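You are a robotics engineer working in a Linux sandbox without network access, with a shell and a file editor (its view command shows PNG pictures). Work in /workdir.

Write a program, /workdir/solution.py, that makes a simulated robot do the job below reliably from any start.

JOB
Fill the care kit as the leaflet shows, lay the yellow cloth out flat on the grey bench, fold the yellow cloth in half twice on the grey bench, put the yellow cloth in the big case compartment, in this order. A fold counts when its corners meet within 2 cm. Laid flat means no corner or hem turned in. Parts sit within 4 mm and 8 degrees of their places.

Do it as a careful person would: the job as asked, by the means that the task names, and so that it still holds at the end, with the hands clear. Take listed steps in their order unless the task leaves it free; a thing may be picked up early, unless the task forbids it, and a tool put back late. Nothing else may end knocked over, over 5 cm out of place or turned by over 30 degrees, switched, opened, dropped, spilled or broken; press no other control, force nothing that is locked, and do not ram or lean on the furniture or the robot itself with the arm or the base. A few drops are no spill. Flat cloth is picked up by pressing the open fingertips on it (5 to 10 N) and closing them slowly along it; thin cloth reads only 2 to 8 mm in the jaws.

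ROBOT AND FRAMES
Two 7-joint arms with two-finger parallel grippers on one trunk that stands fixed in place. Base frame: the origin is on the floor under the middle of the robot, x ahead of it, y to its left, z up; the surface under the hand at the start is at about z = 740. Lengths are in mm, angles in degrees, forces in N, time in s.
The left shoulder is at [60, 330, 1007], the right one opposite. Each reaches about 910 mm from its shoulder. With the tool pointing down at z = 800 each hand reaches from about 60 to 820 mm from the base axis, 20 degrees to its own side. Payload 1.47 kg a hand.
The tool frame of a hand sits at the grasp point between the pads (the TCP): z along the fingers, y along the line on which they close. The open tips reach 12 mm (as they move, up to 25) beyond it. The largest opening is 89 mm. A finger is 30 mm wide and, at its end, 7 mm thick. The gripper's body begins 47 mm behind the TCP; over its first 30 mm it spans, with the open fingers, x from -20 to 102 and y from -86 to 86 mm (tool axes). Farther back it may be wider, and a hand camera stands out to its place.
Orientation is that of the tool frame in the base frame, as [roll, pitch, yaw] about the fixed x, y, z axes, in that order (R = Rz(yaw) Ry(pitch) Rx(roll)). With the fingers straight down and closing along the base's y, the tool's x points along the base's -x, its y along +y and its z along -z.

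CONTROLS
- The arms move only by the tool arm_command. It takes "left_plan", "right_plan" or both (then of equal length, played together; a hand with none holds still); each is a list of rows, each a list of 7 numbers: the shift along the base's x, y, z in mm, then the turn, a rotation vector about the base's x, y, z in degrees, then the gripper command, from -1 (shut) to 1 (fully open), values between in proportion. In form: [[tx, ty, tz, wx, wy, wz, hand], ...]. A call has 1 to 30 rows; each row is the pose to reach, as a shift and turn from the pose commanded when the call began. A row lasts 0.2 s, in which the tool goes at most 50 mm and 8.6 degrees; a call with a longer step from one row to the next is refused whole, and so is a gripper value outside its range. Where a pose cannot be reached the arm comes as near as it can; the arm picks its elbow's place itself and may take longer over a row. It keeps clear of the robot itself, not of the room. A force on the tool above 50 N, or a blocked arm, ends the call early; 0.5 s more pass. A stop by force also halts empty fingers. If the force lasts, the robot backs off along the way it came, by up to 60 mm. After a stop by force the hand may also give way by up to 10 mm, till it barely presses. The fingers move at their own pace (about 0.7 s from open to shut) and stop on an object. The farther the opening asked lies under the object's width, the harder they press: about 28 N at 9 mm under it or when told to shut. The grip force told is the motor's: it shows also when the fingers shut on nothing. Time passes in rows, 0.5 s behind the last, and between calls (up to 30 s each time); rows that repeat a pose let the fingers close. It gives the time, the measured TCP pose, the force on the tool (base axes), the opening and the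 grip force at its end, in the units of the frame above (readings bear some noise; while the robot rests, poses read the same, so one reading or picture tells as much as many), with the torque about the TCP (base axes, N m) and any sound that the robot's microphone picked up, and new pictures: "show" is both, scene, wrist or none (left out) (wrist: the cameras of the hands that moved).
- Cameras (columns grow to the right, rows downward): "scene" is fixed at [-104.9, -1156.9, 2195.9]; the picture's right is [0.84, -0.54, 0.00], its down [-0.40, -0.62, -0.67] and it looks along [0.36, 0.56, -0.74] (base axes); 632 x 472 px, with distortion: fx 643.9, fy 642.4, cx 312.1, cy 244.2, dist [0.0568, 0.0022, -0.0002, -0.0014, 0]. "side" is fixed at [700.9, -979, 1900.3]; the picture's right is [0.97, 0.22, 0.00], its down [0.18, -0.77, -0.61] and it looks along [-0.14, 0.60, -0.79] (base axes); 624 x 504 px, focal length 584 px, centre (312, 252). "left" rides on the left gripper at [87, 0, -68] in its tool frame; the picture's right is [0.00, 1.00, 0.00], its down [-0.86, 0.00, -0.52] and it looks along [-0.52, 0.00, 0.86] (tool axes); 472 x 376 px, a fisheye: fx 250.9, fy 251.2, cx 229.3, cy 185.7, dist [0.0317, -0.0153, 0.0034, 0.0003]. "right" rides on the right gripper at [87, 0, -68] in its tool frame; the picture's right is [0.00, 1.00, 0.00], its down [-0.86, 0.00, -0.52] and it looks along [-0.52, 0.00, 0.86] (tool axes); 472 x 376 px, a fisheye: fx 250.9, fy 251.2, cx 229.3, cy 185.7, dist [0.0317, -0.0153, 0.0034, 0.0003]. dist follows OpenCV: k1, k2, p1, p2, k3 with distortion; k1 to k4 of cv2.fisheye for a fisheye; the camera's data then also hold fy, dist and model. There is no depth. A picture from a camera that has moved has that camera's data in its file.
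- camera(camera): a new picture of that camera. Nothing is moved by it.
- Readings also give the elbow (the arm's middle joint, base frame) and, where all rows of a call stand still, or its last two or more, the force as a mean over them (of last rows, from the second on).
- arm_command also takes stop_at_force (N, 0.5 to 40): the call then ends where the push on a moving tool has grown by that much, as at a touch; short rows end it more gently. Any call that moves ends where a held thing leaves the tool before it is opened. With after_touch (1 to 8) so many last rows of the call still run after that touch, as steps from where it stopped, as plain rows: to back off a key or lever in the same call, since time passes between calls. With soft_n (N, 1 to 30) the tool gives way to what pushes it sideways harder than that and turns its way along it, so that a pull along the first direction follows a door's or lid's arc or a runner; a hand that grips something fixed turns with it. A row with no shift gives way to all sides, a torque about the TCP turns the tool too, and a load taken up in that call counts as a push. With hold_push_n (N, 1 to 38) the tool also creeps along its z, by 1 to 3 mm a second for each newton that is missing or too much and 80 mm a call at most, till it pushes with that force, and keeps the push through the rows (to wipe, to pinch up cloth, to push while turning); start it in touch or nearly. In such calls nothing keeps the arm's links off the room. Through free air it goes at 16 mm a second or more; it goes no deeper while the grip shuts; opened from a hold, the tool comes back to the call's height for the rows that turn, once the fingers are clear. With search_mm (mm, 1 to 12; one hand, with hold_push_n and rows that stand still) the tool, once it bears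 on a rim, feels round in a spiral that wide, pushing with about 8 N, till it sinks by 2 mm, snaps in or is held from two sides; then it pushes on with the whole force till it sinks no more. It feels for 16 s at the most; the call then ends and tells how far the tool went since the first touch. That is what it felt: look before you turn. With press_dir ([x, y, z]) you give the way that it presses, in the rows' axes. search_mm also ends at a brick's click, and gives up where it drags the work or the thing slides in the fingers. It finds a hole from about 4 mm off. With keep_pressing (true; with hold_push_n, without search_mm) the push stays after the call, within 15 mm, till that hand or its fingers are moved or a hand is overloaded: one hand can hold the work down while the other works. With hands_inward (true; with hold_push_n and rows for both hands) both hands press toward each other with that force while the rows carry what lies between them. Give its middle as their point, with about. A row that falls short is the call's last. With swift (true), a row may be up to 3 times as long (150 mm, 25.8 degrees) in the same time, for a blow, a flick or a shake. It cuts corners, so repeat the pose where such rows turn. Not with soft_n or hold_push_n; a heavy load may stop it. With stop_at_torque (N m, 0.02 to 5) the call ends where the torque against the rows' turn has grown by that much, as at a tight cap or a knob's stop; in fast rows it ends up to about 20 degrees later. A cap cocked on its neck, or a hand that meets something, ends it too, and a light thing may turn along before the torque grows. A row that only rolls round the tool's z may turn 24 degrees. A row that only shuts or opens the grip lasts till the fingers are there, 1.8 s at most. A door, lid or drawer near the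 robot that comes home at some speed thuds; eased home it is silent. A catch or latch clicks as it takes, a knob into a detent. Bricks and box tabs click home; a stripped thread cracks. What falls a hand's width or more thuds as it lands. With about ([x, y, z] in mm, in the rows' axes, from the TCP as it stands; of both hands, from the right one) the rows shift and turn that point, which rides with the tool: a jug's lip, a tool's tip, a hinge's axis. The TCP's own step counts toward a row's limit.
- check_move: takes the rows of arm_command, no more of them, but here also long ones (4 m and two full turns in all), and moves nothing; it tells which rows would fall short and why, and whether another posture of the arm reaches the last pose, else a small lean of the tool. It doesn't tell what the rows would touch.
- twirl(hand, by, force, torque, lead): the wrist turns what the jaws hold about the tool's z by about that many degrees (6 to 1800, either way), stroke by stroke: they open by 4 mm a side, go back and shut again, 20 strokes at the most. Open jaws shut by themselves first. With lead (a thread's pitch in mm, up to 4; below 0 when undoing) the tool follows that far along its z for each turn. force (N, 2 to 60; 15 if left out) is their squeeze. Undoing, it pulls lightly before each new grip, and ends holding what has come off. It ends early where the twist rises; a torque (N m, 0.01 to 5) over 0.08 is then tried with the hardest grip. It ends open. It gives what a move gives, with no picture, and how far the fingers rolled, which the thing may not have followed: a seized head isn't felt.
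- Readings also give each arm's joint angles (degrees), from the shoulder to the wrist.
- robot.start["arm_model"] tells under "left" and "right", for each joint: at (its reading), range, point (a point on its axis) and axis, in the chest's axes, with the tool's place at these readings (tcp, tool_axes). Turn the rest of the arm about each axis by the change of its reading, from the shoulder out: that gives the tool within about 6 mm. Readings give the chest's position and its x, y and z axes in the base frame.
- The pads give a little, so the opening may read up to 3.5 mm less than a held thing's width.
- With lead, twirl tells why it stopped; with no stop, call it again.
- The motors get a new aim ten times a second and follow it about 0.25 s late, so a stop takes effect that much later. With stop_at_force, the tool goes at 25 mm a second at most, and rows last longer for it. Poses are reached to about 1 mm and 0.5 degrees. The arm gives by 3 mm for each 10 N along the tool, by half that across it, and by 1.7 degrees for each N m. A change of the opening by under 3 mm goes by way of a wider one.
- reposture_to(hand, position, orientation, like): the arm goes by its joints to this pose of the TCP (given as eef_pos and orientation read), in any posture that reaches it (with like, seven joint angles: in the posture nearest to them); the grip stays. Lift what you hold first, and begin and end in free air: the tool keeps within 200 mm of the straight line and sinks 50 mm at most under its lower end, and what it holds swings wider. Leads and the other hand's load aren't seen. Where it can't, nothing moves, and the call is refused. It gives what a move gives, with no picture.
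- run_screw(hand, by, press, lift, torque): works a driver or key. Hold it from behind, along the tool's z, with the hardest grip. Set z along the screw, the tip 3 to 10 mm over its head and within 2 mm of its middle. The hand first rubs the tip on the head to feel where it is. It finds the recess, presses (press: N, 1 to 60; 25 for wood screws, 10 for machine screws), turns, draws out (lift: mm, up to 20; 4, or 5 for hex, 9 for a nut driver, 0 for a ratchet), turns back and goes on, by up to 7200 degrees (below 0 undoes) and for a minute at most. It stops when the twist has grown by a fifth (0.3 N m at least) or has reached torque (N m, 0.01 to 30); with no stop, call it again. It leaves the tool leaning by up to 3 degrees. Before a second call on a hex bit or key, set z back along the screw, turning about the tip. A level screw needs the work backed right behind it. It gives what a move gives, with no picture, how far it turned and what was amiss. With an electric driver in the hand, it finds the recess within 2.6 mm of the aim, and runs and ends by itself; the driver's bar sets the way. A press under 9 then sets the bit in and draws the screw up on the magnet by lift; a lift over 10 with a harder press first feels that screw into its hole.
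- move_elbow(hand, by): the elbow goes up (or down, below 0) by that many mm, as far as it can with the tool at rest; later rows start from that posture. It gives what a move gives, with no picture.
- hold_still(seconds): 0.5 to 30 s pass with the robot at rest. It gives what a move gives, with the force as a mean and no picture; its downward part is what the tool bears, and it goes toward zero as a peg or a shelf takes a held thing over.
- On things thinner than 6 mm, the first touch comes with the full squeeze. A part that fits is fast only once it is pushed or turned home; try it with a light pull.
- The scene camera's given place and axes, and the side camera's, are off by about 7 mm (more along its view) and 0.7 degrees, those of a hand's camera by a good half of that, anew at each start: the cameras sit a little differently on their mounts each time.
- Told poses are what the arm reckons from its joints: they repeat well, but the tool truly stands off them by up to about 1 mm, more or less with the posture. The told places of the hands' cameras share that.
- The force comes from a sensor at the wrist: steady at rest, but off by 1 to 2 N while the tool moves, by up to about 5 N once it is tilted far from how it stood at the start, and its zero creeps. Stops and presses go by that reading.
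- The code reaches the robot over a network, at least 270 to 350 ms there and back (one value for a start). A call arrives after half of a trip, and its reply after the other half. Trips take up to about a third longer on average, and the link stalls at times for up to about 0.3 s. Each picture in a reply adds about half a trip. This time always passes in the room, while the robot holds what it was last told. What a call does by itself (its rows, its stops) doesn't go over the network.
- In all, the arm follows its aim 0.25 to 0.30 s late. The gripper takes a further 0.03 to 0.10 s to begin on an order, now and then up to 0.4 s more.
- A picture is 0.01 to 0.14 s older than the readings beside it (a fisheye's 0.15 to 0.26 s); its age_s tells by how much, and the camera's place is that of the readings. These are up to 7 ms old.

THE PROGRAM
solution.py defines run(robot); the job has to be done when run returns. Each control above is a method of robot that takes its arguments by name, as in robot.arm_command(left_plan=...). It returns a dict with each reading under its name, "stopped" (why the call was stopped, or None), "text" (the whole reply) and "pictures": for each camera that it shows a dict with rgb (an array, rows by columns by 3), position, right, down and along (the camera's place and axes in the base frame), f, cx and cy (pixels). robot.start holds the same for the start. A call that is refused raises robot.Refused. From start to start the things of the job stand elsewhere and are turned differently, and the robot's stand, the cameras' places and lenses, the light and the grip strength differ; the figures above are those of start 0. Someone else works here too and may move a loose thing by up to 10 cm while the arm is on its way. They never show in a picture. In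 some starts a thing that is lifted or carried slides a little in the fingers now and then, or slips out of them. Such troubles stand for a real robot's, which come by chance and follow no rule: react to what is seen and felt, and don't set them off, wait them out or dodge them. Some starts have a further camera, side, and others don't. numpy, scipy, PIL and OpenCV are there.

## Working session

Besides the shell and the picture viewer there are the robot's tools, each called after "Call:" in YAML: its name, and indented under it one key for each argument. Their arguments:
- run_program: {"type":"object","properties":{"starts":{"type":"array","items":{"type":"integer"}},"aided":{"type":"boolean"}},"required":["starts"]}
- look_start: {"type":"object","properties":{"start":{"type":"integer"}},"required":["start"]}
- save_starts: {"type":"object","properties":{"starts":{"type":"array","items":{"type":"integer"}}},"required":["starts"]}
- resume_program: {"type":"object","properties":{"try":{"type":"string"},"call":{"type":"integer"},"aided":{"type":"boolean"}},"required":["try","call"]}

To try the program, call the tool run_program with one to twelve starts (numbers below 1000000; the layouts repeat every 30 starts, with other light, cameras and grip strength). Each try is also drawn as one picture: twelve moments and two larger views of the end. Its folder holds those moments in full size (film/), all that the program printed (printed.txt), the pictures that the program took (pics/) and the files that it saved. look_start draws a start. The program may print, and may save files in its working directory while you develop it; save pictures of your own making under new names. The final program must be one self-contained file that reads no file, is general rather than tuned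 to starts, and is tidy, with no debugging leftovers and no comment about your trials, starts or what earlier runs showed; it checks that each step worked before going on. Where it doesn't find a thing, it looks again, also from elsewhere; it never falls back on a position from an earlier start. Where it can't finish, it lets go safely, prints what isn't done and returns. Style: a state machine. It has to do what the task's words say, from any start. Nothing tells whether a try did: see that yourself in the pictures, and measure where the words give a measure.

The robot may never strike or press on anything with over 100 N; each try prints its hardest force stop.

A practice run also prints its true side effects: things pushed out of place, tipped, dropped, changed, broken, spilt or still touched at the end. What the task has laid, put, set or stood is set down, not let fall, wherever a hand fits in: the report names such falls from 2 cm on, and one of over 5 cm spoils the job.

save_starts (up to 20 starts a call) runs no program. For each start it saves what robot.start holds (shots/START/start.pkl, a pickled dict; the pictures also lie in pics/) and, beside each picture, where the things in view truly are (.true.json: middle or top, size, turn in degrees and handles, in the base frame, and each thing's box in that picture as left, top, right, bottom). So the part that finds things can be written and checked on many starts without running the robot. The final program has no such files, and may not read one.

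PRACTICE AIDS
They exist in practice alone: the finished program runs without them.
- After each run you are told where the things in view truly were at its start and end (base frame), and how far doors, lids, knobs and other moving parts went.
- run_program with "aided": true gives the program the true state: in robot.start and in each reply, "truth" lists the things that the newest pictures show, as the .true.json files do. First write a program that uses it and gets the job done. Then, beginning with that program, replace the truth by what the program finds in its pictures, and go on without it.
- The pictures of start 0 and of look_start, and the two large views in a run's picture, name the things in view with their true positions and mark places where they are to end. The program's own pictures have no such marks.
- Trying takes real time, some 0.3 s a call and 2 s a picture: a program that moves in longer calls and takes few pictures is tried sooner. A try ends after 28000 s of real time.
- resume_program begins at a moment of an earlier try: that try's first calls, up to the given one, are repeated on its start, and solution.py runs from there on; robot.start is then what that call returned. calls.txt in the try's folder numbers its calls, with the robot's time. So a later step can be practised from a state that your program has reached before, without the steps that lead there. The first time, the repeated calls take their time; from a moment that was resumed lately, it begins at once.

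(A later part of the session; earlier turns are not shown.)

```bash
cd /workdir; ls; ls src dev runs; wc -l src/* dev/*; cat src/a_geometry.py src/b_motion.py
```

```text
dev
pics
runs
shots
solution.py
src
start0
v
dev:
base.py
camu.py
e1.py
e2.py
e3.py
e4.py
e5.py
e6.py
log.py
mont.py
truth.py

runs:
003_start6
004_start5
004_start6
005_start13
005_start16
005_start24
005_start27
005_start29
005_start6
006_start6
007_start24
008_start1
008_start15
008_start16
008_start20
008_start24
008_start25
008_start29
008_start3
008_start4
008_start5
008_start6
008_start9

src:
a_geometry.py
b_motion.py
   78 src/a_geometry.py
  164 src/b_motion.py
   95 dev/base.py
   20 dev/camu.py
   24 dev/e1.py
   13 dev/e2.py
   42 dev/e3.py
   22 dev/e4.py
   23 dev/e5.py
  111 dev/e6.py
   29 dev/log.py
   16 dev/mont.py
    6 dev/truth.py
  643 total
import time

import cv2
import numpy as np
from scipy import ndimage, optimize
from scipy.spatial.transform import Rotation

# Lengths are in mm, angles in degrees, forces in N; places are in the base frame.
BENCH_Z = 740.0
HANDS = ("left", "right")
UP = np.array([0.0, 0.0, 1.0])
FULLY_OPEN = 88.8


class Trouble(Exception):
    """A step did not work; the state that began it decides what comes next."""


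# ------------------------------------------------------------------ geometry

def vec(*parts):
    return np.hstack(parts).astype(float)


def norm(v):
    return np.linalg.norm(v, axis=-1)


def unit(v):
    v = np.asarray(v, float)
    return v / np.maximum(norm(v), 1e-9)[..., None]


def turn(rotation_vector):
    return Rotation.from_rotvec(rotation_vector, degrees=True).as_matrix()


def turn_vector(matrix):
    return Rotation.from_matrix(matrix).as_rotvec(degrees=True)


def swing(a, b):
    """The shortest turn that takes direction a to direction b."""
    axis = np.cross(a, b)
    return turn(unit(axis) * np.degrees(np.arctan2(norm(axis), np.dot(a, b))))


def angle_between(a, b):
    return np.degrees(np.arccos(np.clip(np.sum(unit(a) * unit(b), axis=-1), -1, 1)))


def bearing(v):
    return np.degrees(np.arctan2(v[1], v[0]))


def toward(angle):
    return np.array([np.cos(np.radians(angle)), np.sin(np.radians(angle))])


def wrap(angle, period=360.0):
    return (angle + period / 2) % period - period / 2


def down(yaw, lean=(0.0, 0.0)):
    """Tool axes with the fingers down. The camera rides on the side opposite to the yaw's
    direction; the fingertips are swung along the level vector lean by its length in degrees."""
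    return turn([lean[1], -lean[0], 0]) @ turn([0, 0, yaw]) @ np.diag([-1.0, 1.0, -1.0])


def yaw_and_lean(axes):
    lean = swing(-UP, axes[:, 2])
    about = turn_vector(lean)
    return bearing(-(lean.T @ axes)[:, 0]), np.array([-about[1], about[0]])


def tip_reach(opening):
    """How far the fingertips stand out beyond the TCP."""
    return float(np.interp(opening, [0, 15, 30, 50, 70, 89], [25.0, 25.5, 25.1, 23.2, 19.1, 12.5]))


# ---------------------------------------------------------------------- arms

class ArmModel:
    """Kinematics of one arm, to tell beforehand what it can reach."""

    def __init__(self, start, hand):
        model = start["arm_model"][hand]
        chest, axes = np.array(start["chest position"]), np.array(start["chest axes"]).T
        self.at = np.array(model["at"])
        self.low, self.high = np.array(model["range"]).T
        self.points = chest + np.array(model["point"]) @ axes.T
        self.axes = np.array(model["axis"]) @ axes.T
        self.tcp = chest + axes @ model["tcp"]
        self.tool = axes @ np.array(model["tool_axes"]).T
        self.shoulder = self.points[0]
        self.side = 1.0 if hand == "left" else -1.0

    def forward(self, joints):
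        """The TCP, the tool's axes, and each joint's point and axis."""
        total, shift, points, axes = np.eye(3), np.zeros(3), [], []
        for point, axis, own in zip(self.points, self.axes, turn(self.axes * (joints - self.at)[:, None])):
            points.append(total @ point + shift)
            axes.append(total @ axis)
            total = total @ own
            shift = points[-1] - total @ point
        return total @ self.tcp + shift, total @ self.tool, np.array(points), np.array(axes)

    def solve(self, place, tool, joints, margin=4.0):
        """Joint angles near the given ones for a pose, with the elbow kept up; None if out of reach."""
        joints = np.array(joints, float)
        for _ in range(40):
            tcp, now, points, axes = self.forward(joints)
            miss = vec((place - tcp) / 5, turn_vector(tool @ now.T))
            if norm(miss) < 0.2:
                return joints
            jacobian = np.vstack([np.cross(axes, tcp - points).T * np.radians(1) / 5, axes.T])
            inverse = jacobian.T @ np.linalg.inv(jacobian @ jacobian.T + 0.02 * np.eye(6))
            step = inverse @ miss
            joints = np.clip(joints + step * min(1.0, 20 / np.abs(step).max()), self.low + margin, self.high - margin)
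        return None

    def heading(self, place):
        return bearing(place[:2] - self.shoulder[:2])

    def posture(self, place, tool):
        """The elbow-up posture for a pose, or None."""
        wrist = place - 247 * tool[:, 2]
        twist = (yaw_and_lean(tool)[0] - self.heading(wrist)) % 360
        seed = [-self.side * self.heading(wrist), 10, 0, 100, 0, 70, self.side * np.clip(twist - 180, -165, 165)]
        return self.solve(place, tool, seed)


class Arms:
    """Moves the hands through absolute poses and keeps the newest readings."""

    def __init__(self, robot):
        self.robot = robot
        self.readings = robot.start
        self.model = {hand: ArmModel(robot.start, hand) for hand in HANDS}
        self.asked = {hand: FULLY_OPEN if self.opening(hand) > 85 else 0.0 for hand in HANDS}

    def place(self, hand):
        return np.array(self.readings[hand + "_eef_pos"], float)

    def tool(self, hand):
        return Rotation.from_euler("xyz", self.readings[hand + "_orientation"], degrees=True).as_matrix()

    def opening(self, hand):
        return self.readings[hand + "_width"]

    def force(self, hand):
        return np.array(self.readings[hand + "_force"], float)

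    def joints(self, hand):
        return np.array(self.readings[hand + "_joint angles"], float)

    def call(self, control, **arguments):
        try:
            reply = getattr(self.robot, control)(**arguments)
        except self.robot.Refused as refusal:
            raise Trouble(f"{control} was refused: {refusal}")
        if "left_eef_pos" in reply:
            self.readings = reply
        return reply

    def grip_value(self, hand):
        return float(np.clip(2 * self.asked[hand] / FULLY_OPEN - 1, -1, 1))

    def present_pose(self, hand):
        """Place, yaw and lean, the yaw counted as the last joint is wound."""
        model, place, tool = self.model[hand], self.place(hand), self.tool(hand)
        yaw, lean = yaw_and_lean(tool)
        wound = model.heading(place - 247 * tool[:, 2]) + 180 + model.side * self.joints(hand)[6]
        return vec(place, wound + wrap(yaw - wound), lean)

    def wound_pose(self, hand, place, tool, before):
        """The same for a pose to come: the yaw is wound so that the last joint stays in its range."""
        if tool is None:
            return vec(place, before[3:])
        yaw, lean = yaw_and_lean(tool)
        heading = self.model[hand].heading(np.asarray(place) - 247 * tool[:, 2])
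        near = before[3] + wrap(yaw - before[3])
        return vec(place, near if -12 < near - heading < 372 else heading + (yaw - heading) % 360, lean)

    def move(self, step=45.0, wait=0, turn_step=8.0, **options):
        """Takes left and/or right through lists of (place, tool axes or None), leg by leg together.
        Returns why it stopped early, or None."""
        legs = {hand: options.pop(hand) for hand in HANDS if hand in options}
        poses = {hand: [self.present_pose(hand)] for hand in legs}
        for leg in zip(*legs.values()):
            ends = {hand: self.wound_pose(hand, *goal, poses[hand][-1]) for hand, goal in zip(legs, leg)}
            changes = [ends[hand] - poses[hand][-1] for hand in legs]
            count = int(np.ceil(max(max(norm(c[:3]) / step, (abs(c[3]) + norm(c[4:])) / turn_step, 1) for c in changes)))
            for hand in legs:
                poses[hand] += list(np.linspace(poses[hand][-1], ends[hand], count + 1)[1:])
        todo = {hand: poses[hand][1:] + poses[hand][-1:] * wait for hand in legs}
        while any(todo.values()):
            plans = {hand: self.rows_for(hand, todo[hand][:30]) for hand in legs}
            count = min(len(rows) for rows in plans.values())
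            reply = self.call("arm_command", **{hand + "_plan": plans[hand][:count] for hand in legs}, **options)
            if reply["stopped"]:
                return reply["stopped"]
            for hand in legs:
                if norm(self.place(hand) - todo[hand][count - 1][:3]) > 12 or "out of reach" in reply["text"]:
                    return f"the {hand} hand fell short"
                todo[hand] = todo[hand][count:]
        return None

    def rows_for(self, hand, poses):
        place, tool, yaw = self.place(hand), self.tool(hand), self.present_pose(hand)[3]
        rows = []
        for pose in poses:
            if abs(pose[3] - yaw) > 165:
                break
            rows.append([*map(float, pose[:3] - place), *map(float, turn_vector(down(pose[3], pose[4:]) @ tool.T)),
                         self.grip_value(hand)])
        return rows

    def go(self, **legs_and_options):
        """Like move, for ways that have to be gone to their end."""
        stopped = self.move(**legs_and_options)
        if stopped:
            raise Trouble(stopped)

    def set_fingers(self, openings, steps=1, lead_in=0, **options):
        """Brings the fingers of some hands to these openings in some even steps, with the arms at rest."""
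        plans = {}
        for hand, opening in openings.items():
            first = self.asked[hand] if self.asked[hand] > self.opening(hand) - 2 else self.opening(hand)
            plans[hand + "_plan"] = [[0] * 6 + [self.grip_value(hand)]] * lead_in
            for self.asked[hand] in np.linspace(first, opening, steps + 1)[1:]:
                plans[hand + "_plan"].append([0] * 6 + [self.grip_value(hand)])
            plans[hand + "_plan"].append([0] * 6 + [self.grip_value(hand)])
        return self.call("arm_command", **plans, **options)

    def reposture(self, hand, place, tool):
        """Brings an arm into its elbow-up posture; both ends have to lie in free air."""
        like = self.model[hand].posture(place, tool)
        if like is None:
            raise Trouble(f"the {hand} arm has no posture for {np.round(place)}")
        self.call("reposture_to", hand=hand, position=list(map(float, place)), like=list(map(float, like)),
                  orientation=list(map(float, Rotation.from_matrix(tool).as_euler("xyz", degrees=True))))
```

```bash
cd /workdir; cat dev/log.py dev/e6.py; cat dev/mont.py dev/camu.py
```

```text
IDS={0: [390.2, 37.1, 1080.1], 1: [446.7, 120.7, 1045.0], 2: [458.3, 64.5, 1003.2], 3: [436.1, 154.7, 1043.3], 4: [375.2, 111.3, 1082.3], 5: [443.9, 130.0, 1006.1], 6: [385.0, 71.3, 1082.6], 7: [427.5, 177.1, 1065.0], 8: [465.5, 258.7, 1006.6], 9: [376.8, 105.6, 1073.5], 10: [409.2, 216.1, 1054.6], 11: [409.6, 215.2, 1024.5], 12: [413.9, 205.7, 1073.8], 13: [453.0, 95.2, 1008.0], 14: [381.1, 91.6, 1056.9], 15: [445.9, 123.8, 1014.9], 16: [388.1, 52.9, 1072.0], 17: [447.7, 117.7, 1051.4], 18: [422.3, 190.7, 1086.5], 19: [415.1, 205.7, 1058.5], 20: [479.5, 235.7, 1010.5], 21: [437.2, 151.9, 1048.4], 22: [362.3, 147.7, 1094.4], 23: [375.9, 107.7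, 1091.6], 24: [469.9, 138.4, 1002.6], 25: [416.9, 200.3, 1069.5], 26: [429.4, 174.6, 1070.9], 27: [390.4, 31.1, 1095.3], 28: [365.9, 139.4, 1097.1], 29: [451.9, 99.5, 1050.6]}

import pickle, builtins
def which(robot): return min(IDS,key=lambda i: np.linalg.norm(np.subtract(IDS[i],robot.start['left_eef_pos'])))
LOG = open('log.txt', 'w'); TRUTH = {}; SHOTS = []
def log(*a): print(*a, file=LOG, flush=True)
def note(rep):
    for t in rep.get('truth') or []: TRUTH[t['name']] = t
    for name, p in (rep.get('pictures') or {}).items():
        SHOTS.append(dict(name=name, pic=p, truth=rep.get('truth'), readings={k: v for k, v in (rep if 'left_eef_pos' in rep else LAST[0]).items() if k not in ('pictures', 'truth')}))
LAST = [None]
class Spy:
    def __init__(s, robot):
        s._r = robot; s.start = robot.start; s.Refused = robot.Refused; s.n = 0; LAST[0] = robot.start; note(robot.start)
    def __getattr__(s, name):
        def f(**k):
            t = time.time(); s.n += 1
            try: rep = getattr(s._r, name)(**k)
            except s.Refused as e:
                log('  #', s.n, name, 'REFUSED', e); raise
            note(rep)
            hs = [h for h in HANDS if h + '_plan' in k or k.get('hand') == h]
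            if 'left_eef_pos' in rep: LAST[0] = rep
            extra = [l for l in rep['text'].split('\n') if 'reach' in l or 'sound' in l or 'heard' in l or 'short' in l]
            log(f"  #{s.n} [{rep.get('clock')} r{time.time()-t:.0f}] {name[:7]}", k.get('camera', ''), f'shot{len(SHOTS)-1}' if rep.get('pictures') else '', *[f"{h[0].upper()} {rep[h+'_eef_pos']} y{yaw_and_lean(Rotation.from_euler('xyz', rep[h+'_orientation'], degrees=True).as_matrix())[0]:.0f} j7 {rep[h+'_joint angles'][6]:.0f} w{rep[h+'_width']} F{rep[h+'_force']}" for h in hs if h + '_eef_pos' in rep], (rep['stopped'] or '')[:75], *extra)
            return rep
        return f
def dump(): pickle.dump(SHOTS, open('shots.pkl', 'wb'))

def cloth(a, tag=''):
    for cam in ('side', 'scene', 'left', 'right'):
        rep = a.call('camera', camera=cam)
        if any(t['name'] == 'yellow cloth' for t in rep['truth']): break
    t = TRUTH['yellow cloth']; log('CLOTH', tag, np.array(t['own_corners']).astype(int).tolist(), t['lies_open'], t['top_z'])
    return np.array(t['own_corners'])
def look(a, ctr, tag):
    a.asked['left'] = a.asked['right'] = 88.8
    a.go(left=[(a.place('left') + [0, 0, 40], None), (vec(ctr[0] + 60, ctr[1] + 30, 1010), down(0, (-15, 0)))], right=[(a.place('right') + [0, 0, 40], None), (vec(ctr[0], ctr[1] - 330, 1010), down(-60))], wait=1)
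    rep = a.call('camera', camera='left')
    t = TRUTH['yellow cloth']; log('CLOTH', tag, np.array(t['own_corners']).astype(int).tolist(), t['lies_open'], t['top_z'])
    return np.array(t['own_corners'])
def pinch(a, spots, w=40, push=9, mode=0, thick=1):
    for h in spots: a.asked[h] = w
    a.go(**{h: [(vec(p, 860), down(y)), (vec(p, 790), None)] for h, (p, y) in spots.items()})
    a.go(step=12, **{h: [(vec(p, 740 + tip_reach(w) + thick + 2), None)] for h, (p, y) in spots.items()})
    if mode == 0:
        a.set_fingers({h: 0 for h in spots}, steps=4, lead_in=4, hold_push_n=push, show='wrist')
    else:
        a.call('arm_command', hold_push_n=push, **{h + '_plan': [[0] * 6 + [a.grip_value(h)]] * 4 for h in spots})
        n = int(w / 5)
        plans = {h + '_plan': [[0, 0, -0.1 * k, 0, 0, 0, 2 * max(0, w - 5 * k) / 88.8 - 1] for k in range(1, n + 4)] for h in spots}
        for h in spots: a.asked[h] = 0
        a.call('arm_command', show='wrist', **plans)
    a.move(step=10, **{h: [(a.place(h) + [0, 0, 22], None)] for h in spots})
    return all(a.opening(h) > 0.9 for h in spots)
def release(a, hands, w=30):
    a.set_fingers({h: w for h in hands}, steps=2, show='wrist')
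    a.go(step=15, **{h: [(a.place(h) + [0, 0, 45], None)] for h in hands})
def corner_spot(c, k, inset=24):
    d = unit(c[k][:2] - np.array(TRUTH['yellow cloth']['centre'][:2]))
    return c[k][:2] - inset * d, bearing(d)
def run(robot):
    try: work(robot)
    except Trouble as t: log('TROUBLE', t)
    finally: dump()
STARTS = [1, 3, 4, 5, 6, 9, 15, 16, 20, 24, 25, 29]
def work(robot):
    a = Arms(Spy(robot)); me = which(robot); idx = STARTS.index(me); V = idx % 6; mode = idx // 6
    log('start', me, 'variant', V, 'mode', mode)
    cx, cy = TRUTH['care kit case']['centre'][:2]
    X, Y = cx + 45, cy + 385
    a.reposture('right', vec(cx + 60, cy + 50, 1000), down(-60))
    c = np.array(TRUTH['yellow cloth']['own_corners'])
    for attempt in range(3):
        p, y = corner_spot(c, 3)
        if pinch(a, {'left': (p, y)}, mode=mode):
            goal = p + np.clip(vec(X + 40, Y - 60) - p, [-100, -260], [50, -70])
            a.go(step=25, left=[(vec(goal, 775), None), (vec(goal, 768), None)])
            release(a, ['left']); c = look(a, (X + 60, Y + 60), 'fetched'); break
        release(a, ['left']); c = cloth(a, 'missed')
    for attempt in range(3):
        pl, yl = corner_spot(c, 2); pr, yr = corner_spot(c, 3)
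        if pinch(a, {'left': (pl, yl + 180), 'right': (pr, yr + 180)}, mode=mode): break
        a.go(**{h: [(vec(a.place(h)[:2], 769), None)] for h in HANDS}); release(a, HANDS); c = look(a, (X + 60, Y + 60), 'missed')
    x0 = X - 150
    a.go(left=[(a.place('left') + [0, 0, 80], None), (vec(x0, Y + 110, 1090), down(225))], right=[(a.place('right') + [0, 0, 80], None), (vec(x0, Y - 110, 1090), down(135))])
    a.move(left=[(vec(x0, Y + 160, 1090), None)], right=[(vec(x0, Y - 160, 1090), None)], step=4, stop_at_force=1.5)
    half = (a.place('left') - a.place('right'))[1] / 2 - 5
    way = [(x0, 1045), (x0 + 255, 790), (x0 + 285, 768)]
    a.go(step=30, left=[(vec(x, Y + half, z), None) for x, z in way], right=[(vec(x, Y - half, z), None) for x, z in way])
    release(a, HANDS)
    c = look(a, (X, Y), 'flat')
    # ---- fold one: far corners onto the near ones
    far = np.argsort(-c[:, 0]); fl, fr = sorted(far[:2], key=lambda k: -c[k, 1]); nl, nr = sorted(far[2:], key=lambda k: -c[k, 1])
    if min(norm(c[fl] - c[fr]), norm(c[nl] - c[nr]), norm(c[fl] - c[nl]), norm(c[fr] - c[nr])) < 260: raise Trouble('not flat')
    def fold(pairs, V, thick, w):
        spots, ends = {}, {}
        hs = list(pairs)
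        for h in hs:
            p, q = pairs[h]; o = pairs[hs[1 - hs.index(h)]][0]
            u = unit(q - p); v = unit(o - p); v = unit(v - u * (v @ u))
            side = 20 if thick == 1 else 11
            du, dv, cam, land = {0: (15 - w / 2, side, -v, 6), 1: (25 - w / 2, side, -v, 10), 2: (18, 18 - w / 2, u, 18), 3: (10, 10, u - v, 10), 4: (17, 17, -u - v, 17), 5: (w / 2 + 5, side, -v, w / 2)}[V]
            spots[h] = (p + u * du + v * dv, bearing(-cam)); ends[h] = q - u * land + v * dv
        if not pinch(a, spots, w=w, mode=mode, thick=thick): log('FOLD PINCH MISSED')
        legs = {}
        for h in hs:
            s, e = spots[h][0], ends[h]; L = norm(e - s)
            legs[h] = [(vec(s + (e - s) * f, 765 + z), None) for f, z in [(0.1, 0.13 * L), (0.45, 0.43 * L), (0.58, 0.43 * L), (0.9, 0.13 * L), (1, 3 + 2 * thick)]]
        a.move(step=20, wait=1, **legs)
        release(a, hs)
    fold({'left': (c[fl, :2], c[nl, :2]), 'right': (c[fr, :2], c[nr, :2])}, V, 1, 36)
    c = look(a, (X - 60, Y), 'fold1')
    log('GAP1', (c[fl] - c[nl]), (c[fr] - c[nr]))
    # ---- fold two: the left end onto the right end
    u = unit((c[nr] - c[nl])[:2]); n = np.array([-u[1], u[0]]); n *= np.sign(n[0])
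    pl = (c[nl, :2] + c[fl, :2]) / 2; pr = (c[nr, :2] + c[fr, :2]) / 2
    if V in (0, 1, 5):
        fold({'left': (pl + 149 * n, pr + 149 * n), 'right': (pl, pr)}, V, 2, 40)
    else:
        w = 40; du = {2: 0, 3: 10, 4: 25}[V]; land = {2: 8, 3: 14, 4: 22}[V]
        s = pl + 75 * n + du * u; e = pr + 75 * n - land * u; L = norm(e - s)
        if not pinch(a, {'left': (s, bearing(-n))}, w=w, mode=mode, thick=2): log('FOLD PINCH MISSED')
        a.move(step=20, wait=1, left=[(vec(s + (e - s) * f, 765 + z), None) for f, z in [(0.1, 0.13 * L), (0.45, 0.43 * L), (0.58, 0.43 * L), (0.9, 0.13 * L), (1, 7)]])
        release(a, ['left'])
    c = look(a, (X - 60, Y - 70), 'fold2')
    log('GAP2', (c - c.mean(0)).round().tolist())
    # ---- into the case with one hand
    m = np.array(TRUTH['yellow cloth']['centre'][:2])
    w = (45, 65, 45, 65, 45, 65)[V]; yaw = bearing(n) + (0, 0, -90, -90, -45, -45)[V]
    a.go(left=[(vec(X, Y + 300, 1010), down(0))])
    if not pinch(a, {'right': (m, yaw)}, w=w, mode=mode, thick=4): log('CARRY PINCH MISSED')
    a.move(right=[(vec(m, 900), None), (vec(cx, cy + 63, 900), None)], step=25, show='both')
    a.move(right=[(vec(cx, cy + 63, 757 + 25 + 7), None)], step=15, show='wrist')
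    release(a, ['right'], w=w)
    a.asked['right'] = 88.8
    a.go(right=[(vec(cx + 50, cy + 63, 950), down(0, (-15, 0)))], show='wrist')
    t = TRUTH['yellow cloth']; c = np.array(t['own_corners']); log('CLOTH end', t['lies_open'], t['top_z'])
    log('GAP3', (c - c.mean(0)).round().tolist())
import sys, cv2, numpy as np
def mont(imgs, cols, out, scale=1.0, labels=None):
    ims=[]
    for i,im in enumerate(imgs):
        if isinstance(im,str): im=cv2.imread(im)
        im=cv2.resize(im,None,fx=scale,fy=scale,interpolation=cv2.INTER_AREA if scale<1 else cv2.INTER_CUBIC)
        if labels: cv2.putText(im,str(labels[i]),(4,16),0,0.55,(0,255,255),2)
        ims.append(im)
    h=max(i.shape[0] for i in ims); w=max(i.shape[1] for i in ims)
    rows=(len(ims)+cols-1)//cols
    M=np.zeros((rows*h,cols*w,3),np.uint8)
    for k,im in enumerate(ims):
        M[k//cols*h:k//cols*h+im.shape[0],k%cols*w:k%cols*w+im.shape[1]]=im
    cv2.imwrite(out,M)
if __name__=='__main__':
    mont(sys.argv[4:],int(sys.argv[2]),sys.argv[1],float(sys.argv[3]),[s.split('/')[-1][:-4] for s in sys.argv[4:]])
import numpy as np, cv2, json
def load(png):
    c=json.load(open(png[:-4]+'.json')); c['rgb']=cv2.imread(png)[:,:,::-1].copy(); return c
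def project(c,P):
    P=np.asarray(P,float)-np.asarray(c['position'])
    x,y,z=P@np.asarray(c['right']),P@np.asarray(c['down']),P@np.asarray(c['along'])
    d=c.get('dist',[0]*5)
    if c.get('model')=='fisheye':
        r=np.hypot(x,y)+1e-9; t=np.arctan2(r,z); t2=t*t
        s=t*(1+t2*(d[0]+t2*(d[1]+t2*(d[2]+t2*d[3]))))/r; u,v=x*s,y*s
    else:
        a,b=x/z,y/z; r2=a*a+b*b; k=1+r2*(d[0]+r2*(d[1]+r2*d[4]))
        u=a*k+2*d[2]*a*b+d[3]*(r2+2*a*a); v=b*k+d[2]*(r2+2*b*b)+2*d[3]*a*b
    return np.stack([c['cx']+c['f']*u,c['cy']+c.get('fy',c['f'])*v],-1)
def top(c,ctr,half,z,res=1.0):
    n=int(2*half/res); g=(np.arange(n)-(n-1)/2)*res
    X=ctr[0]-g[:,None]+0*g[None,:]; Y=ctr[1]-g[None,:]+0*g[:,None]
    uv=project(c,np.stack([X,Y,0*X+z],-1)).astype(np.float32)
    im=cv2.remap(c['rgb'],uv[...,0],uv[...,1],cv2.INTER_CUBIC)
    return im[:,:,::-1].copy(), (lambda p:(int(round((ctr[1]-p[1])/res+(n-1)/2)),int(round((ctr[0]-p[0])/res+(n-1)/2))))
```

```bash
cd /workdir; for s in 1 3 4 5 6 9 15 16 20 24 25 29; do echo "== $s"; grep -E "^start|CLOTH|GAP|TROUBLE|MISSED" runs/008_start$s/log.txt | cut -c1-170; done
```

```text
== 1
start 1 variant 0 mode 0
CLOTH fetched [[451, 200, 741], [538, 261, 741], [740, 211, 741], [527, -6, 747]] 0.58 791.0
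CLOTH missed [[452, 200, 741], [538, 262, 741], [741, 212, 751], [534, -10, 742]] 0.55 788.0
CLOTH flat [[377, -80, 741], [348, 221, 741], [632, 236, 755], [646, -52, 742]] 0.84 765.0
FOLD PINCH MISSED
CLOTH fold1 [[313, -86, 741], [365, 223, 741], [612, 87, 747], [376, -75, 745]] 0.67 770.0
GAP1 [ 247. -136.    6.] [63. 11.  4.]
TROUBLE the left hand fell short
== 3
start 3 variant 1 mode 0
CLOTH fetched [[391, 327, 741], [511, 309, 743], [696, 239, 741], [464, 35, 741]] 0.6 792.0
CLOTH flat [[243, -36, 741], [241, 277, 744], [542, 283, 750], [547, -13, 753]] 0.93 757.0
CLOTH fold1 [[257, -39, 741], [255, 271, 744], [316, 250, 752], [280, -41, 742]] 0.48 762.0
GAP1 [ 61. -21.   8.] [23. -2.  1.]
FOLD PINCH MISSED
CLOTH fold2 [[250, -27, 741], [221, 122, 741], [296, -39, 756], [279, -42, 741]] 0.29 779.0
GAP2 [[-12.0, -30.0, -4.0], [-40.0, 118.0, -4.0], [34.0, -42.0, 11.0], [18.0, -46.0, -4.0]]
CLOTH end 0.3 804.0
GAP3 [[-16.0, 90.0, -12.0], [-3.0, -23.0, 6.0], [32.0, -114.0, 6.0], [-12.0, 47.0, -0.0]]
== 4
start 4 variant 2 mode 0
CLOTH fetched [[328, 226, 741], [458, 240, 749], [652, 152, 741], [437, -58, 741]] 0.61 785.0
CLOTH flat [[282, -144, 741], [240, 164, 742], [541, 179, 747], [537, -110, 754]] 0.83 778.0
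TROUBLE not flat
== 5
start 5 variant 3 mode 0
CLOTH fetched [[334, 293, 741], [451, 339, 741], [663, 204, 741], [417, 25, 742]] 0.64 786.0
CLOTH missed [[334, 293, 741], [462, 338, 741], [665, 201, 749], [429, 14, 743]] 0.63 782.0
CLOTH flat [[248, -43, 741], [248, 270, 741], [536, 285, 759], [549, -5, 754]] 0.9 762.0
FOLD PINCH MISSED
CLOTH fold1 [[253, -29, 741], [260, 283, 741], [533, 301, 742], [551, 0, 756]] 0.91 757.0
GAP1 [273.  18.   1.] [298.  29.  15.]
FOLD PINCH MISSED
CLOTH fold2 [[253, -26, 741], [258, 286, 741], [550, 297, 748], [555, -1, 754]] 0.94 755.0
GAP2 [[-151.0, -165.0, -5.0], [-146.0, 147.0, -5.0], [146.0, 158.0, 2.0], [151.0, -140.0, 8.0]]
CLOTH end 0.31 802.0
GAP3 [[-33.0, -18.0, -11.0], [-74.0, 14.0, 12.0], [56.0, 68.0, 9.0], [51.0, -64.0, -11.0]]
== 6
start 6 variant 4 mode 0
CLOTH fetched [[282, 198, 741], [408, 263, 752], [635, 173, 741], [442, -60, 741]] 0.65 784.0
CLOTH flat [[266, -153, 741], [239, 161, 741], [541, 176, 741], [540, -111, 755]] 0.89 759.0
TROUBLE the left hand fell short
== 9
start 9 variant 5 mode 0
CLOTH fetched [[359, 203, 741], [461, 185, 741], [673, 184, 741], [491, -59, 741]] 0.53 780.0
CLOTH flat [[389, -92, 742], [289, 156, 741], [589, 181, 754], [588, -111, 752]] 0.78 774.0
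TROUBLE not flat
== 15
start 15 variant 0 mode 1
CLOTH missed [[470, 252, 741], [563, 263, 741], [694, 371, 741], [621, 183, 741]] 0.25 797.0
CLOTH fetched [[408, 223, 741], [545, 261, 745], [760, 146, 741], [525, -50, 750]] 0.65 788.0
CLOTH flat [[359, -138, 741], [342, 173, 741], [642, 194, 748], [594, -80, 741]] 0.89 759.0
TROUBLE not flat
== 16
start 16 variant 1 mode 1
CLOTH fetched [[320, 46, 741], [439, 188, 741], [622, 243, 741], [491, 11, 741]] 0.5 784.0
CLOTH missed [[314, 52, 741], [439, 188, 741], [624, 239, 741], [494, 10, 741]] 0.48 784.0
CLOTH flat [[340, -136, 742], [269, 42, 742], [543, 165, 742], [439, -96, 741]] 0.56 771.0
TROUBLE not flat
== 20
start 20 variant 2 mode 1
CLOTH missed [[466, 282, 741], [553, 315, 741], [694, 396, 741], [623, 205, 741]] 0.28 801.0
CLOTH fetched [[460, 290, 741], [551, 317, 741], [747, 244, 741], [511, 56, 741]] 0.58 791.0
CLOTH flat [[314, -54, 741], [291, 259, 742], [591, 283, 750], [588, -9, 760]] 0.89 760.0
CLOTH fold1 [[312, -54, 741], [284, 252, 742], [324, 252, 765], [350, -40, 764]] 0.46 765.0
GAP1 [40.  0. 23.] [38. 14. 23.]
CLOTH fold2 [[319, -42, 741], [424, 118, 758], [352, -63, 741], [369, -33, 743]] 0.24 774.0
GAP2 [[-47.0, -37.0, -5.0], [58.0, 123.0, 12.0], [-14.0, -58.0, -5.0], [3.0, -28.0, -3.0]]
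CLOTH end 0.23 803.0
GAP3 [[-36.0, 29.0, -18.0], [85.0, -51.0, 9.0], [-71.0, 0.0, 29.0], [22.0, 21.0, -19.0]]
== 24
start 24 variant 3 mode 1
CLOTH fetched [[414, 86, 741], [459, 30, 741], [572, 122, 741], [472, -73, 745]] 0.29 786.0
CLOTH missed [[414, 86, 741], [460, 32, 741], [563, 128, 741], [463, -73, 749]] 0.28 786.0
CLOTH missed [[414, 86, 741], [460, 33, 741], [560, 131, 741], [454, -73, 749]] 0.28 787.0
CLOTH flat [[332, -141, 741], [294, 158, 745], [590, 177, 742], [596, -114, 765]] 0.87 771.0
TROUBLE the right hand fell short
== 25
start 25 variant 4 mode 1
CLOTH fetched [[351, 256, 741], [428, 296, 741], [637, 248, 741], [423, 42, 756]] 0.54 793.0
CLOTH flat [[248, -47, 741], [243, 267, 741], [541, 273, 741], [554, -8, 747]] 0.91 756.0
TROUBLE the right hand fell short
== 29
start 29 variant 5 mode 1
CLOTH fetched [[341, 145, 741], [467, 201, 752], [674, 81, 741], [434, -115, 748]] 0.72 789.0
CLOTH missed [[328, 133, 741], [475, 194, 743], [673, 81, 741], [445, -121, 743]] 0.75 783.0
CLOTH flat [[242, -177, 741], [256, 134, 741], [535, 138, 749], [551, -156, 747]] 0.88 763.0
CLOTH fold1 [[256, -174, 741], [252, 132, 741], [260, 137, 743], [286, -170, 744]] 0.39 768.0
GAP1 [8. 5. 2.] [30.  4.  3.]
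FOLD PINCH MISSED
CLOTH fold2 [[251, -164, 741], [243, 123, 752], [234, -118, 785], [292, -157, 745]] 0.35 787.0
GAP2 [[-4.0, -85.0, -15.0], [-12.0, 202.0, -4.0], [-21.0, -39.0, 29.0], [37.0, -78.0, -11.0]]
CLOTH end 0.25 814.0
GAP3 [[11.0, 70.0, -22.0], [-2.0, 42.0, 12.0], [11.0, -152.0, -4.0], [-20.0, 38.0, 13.0]]
```

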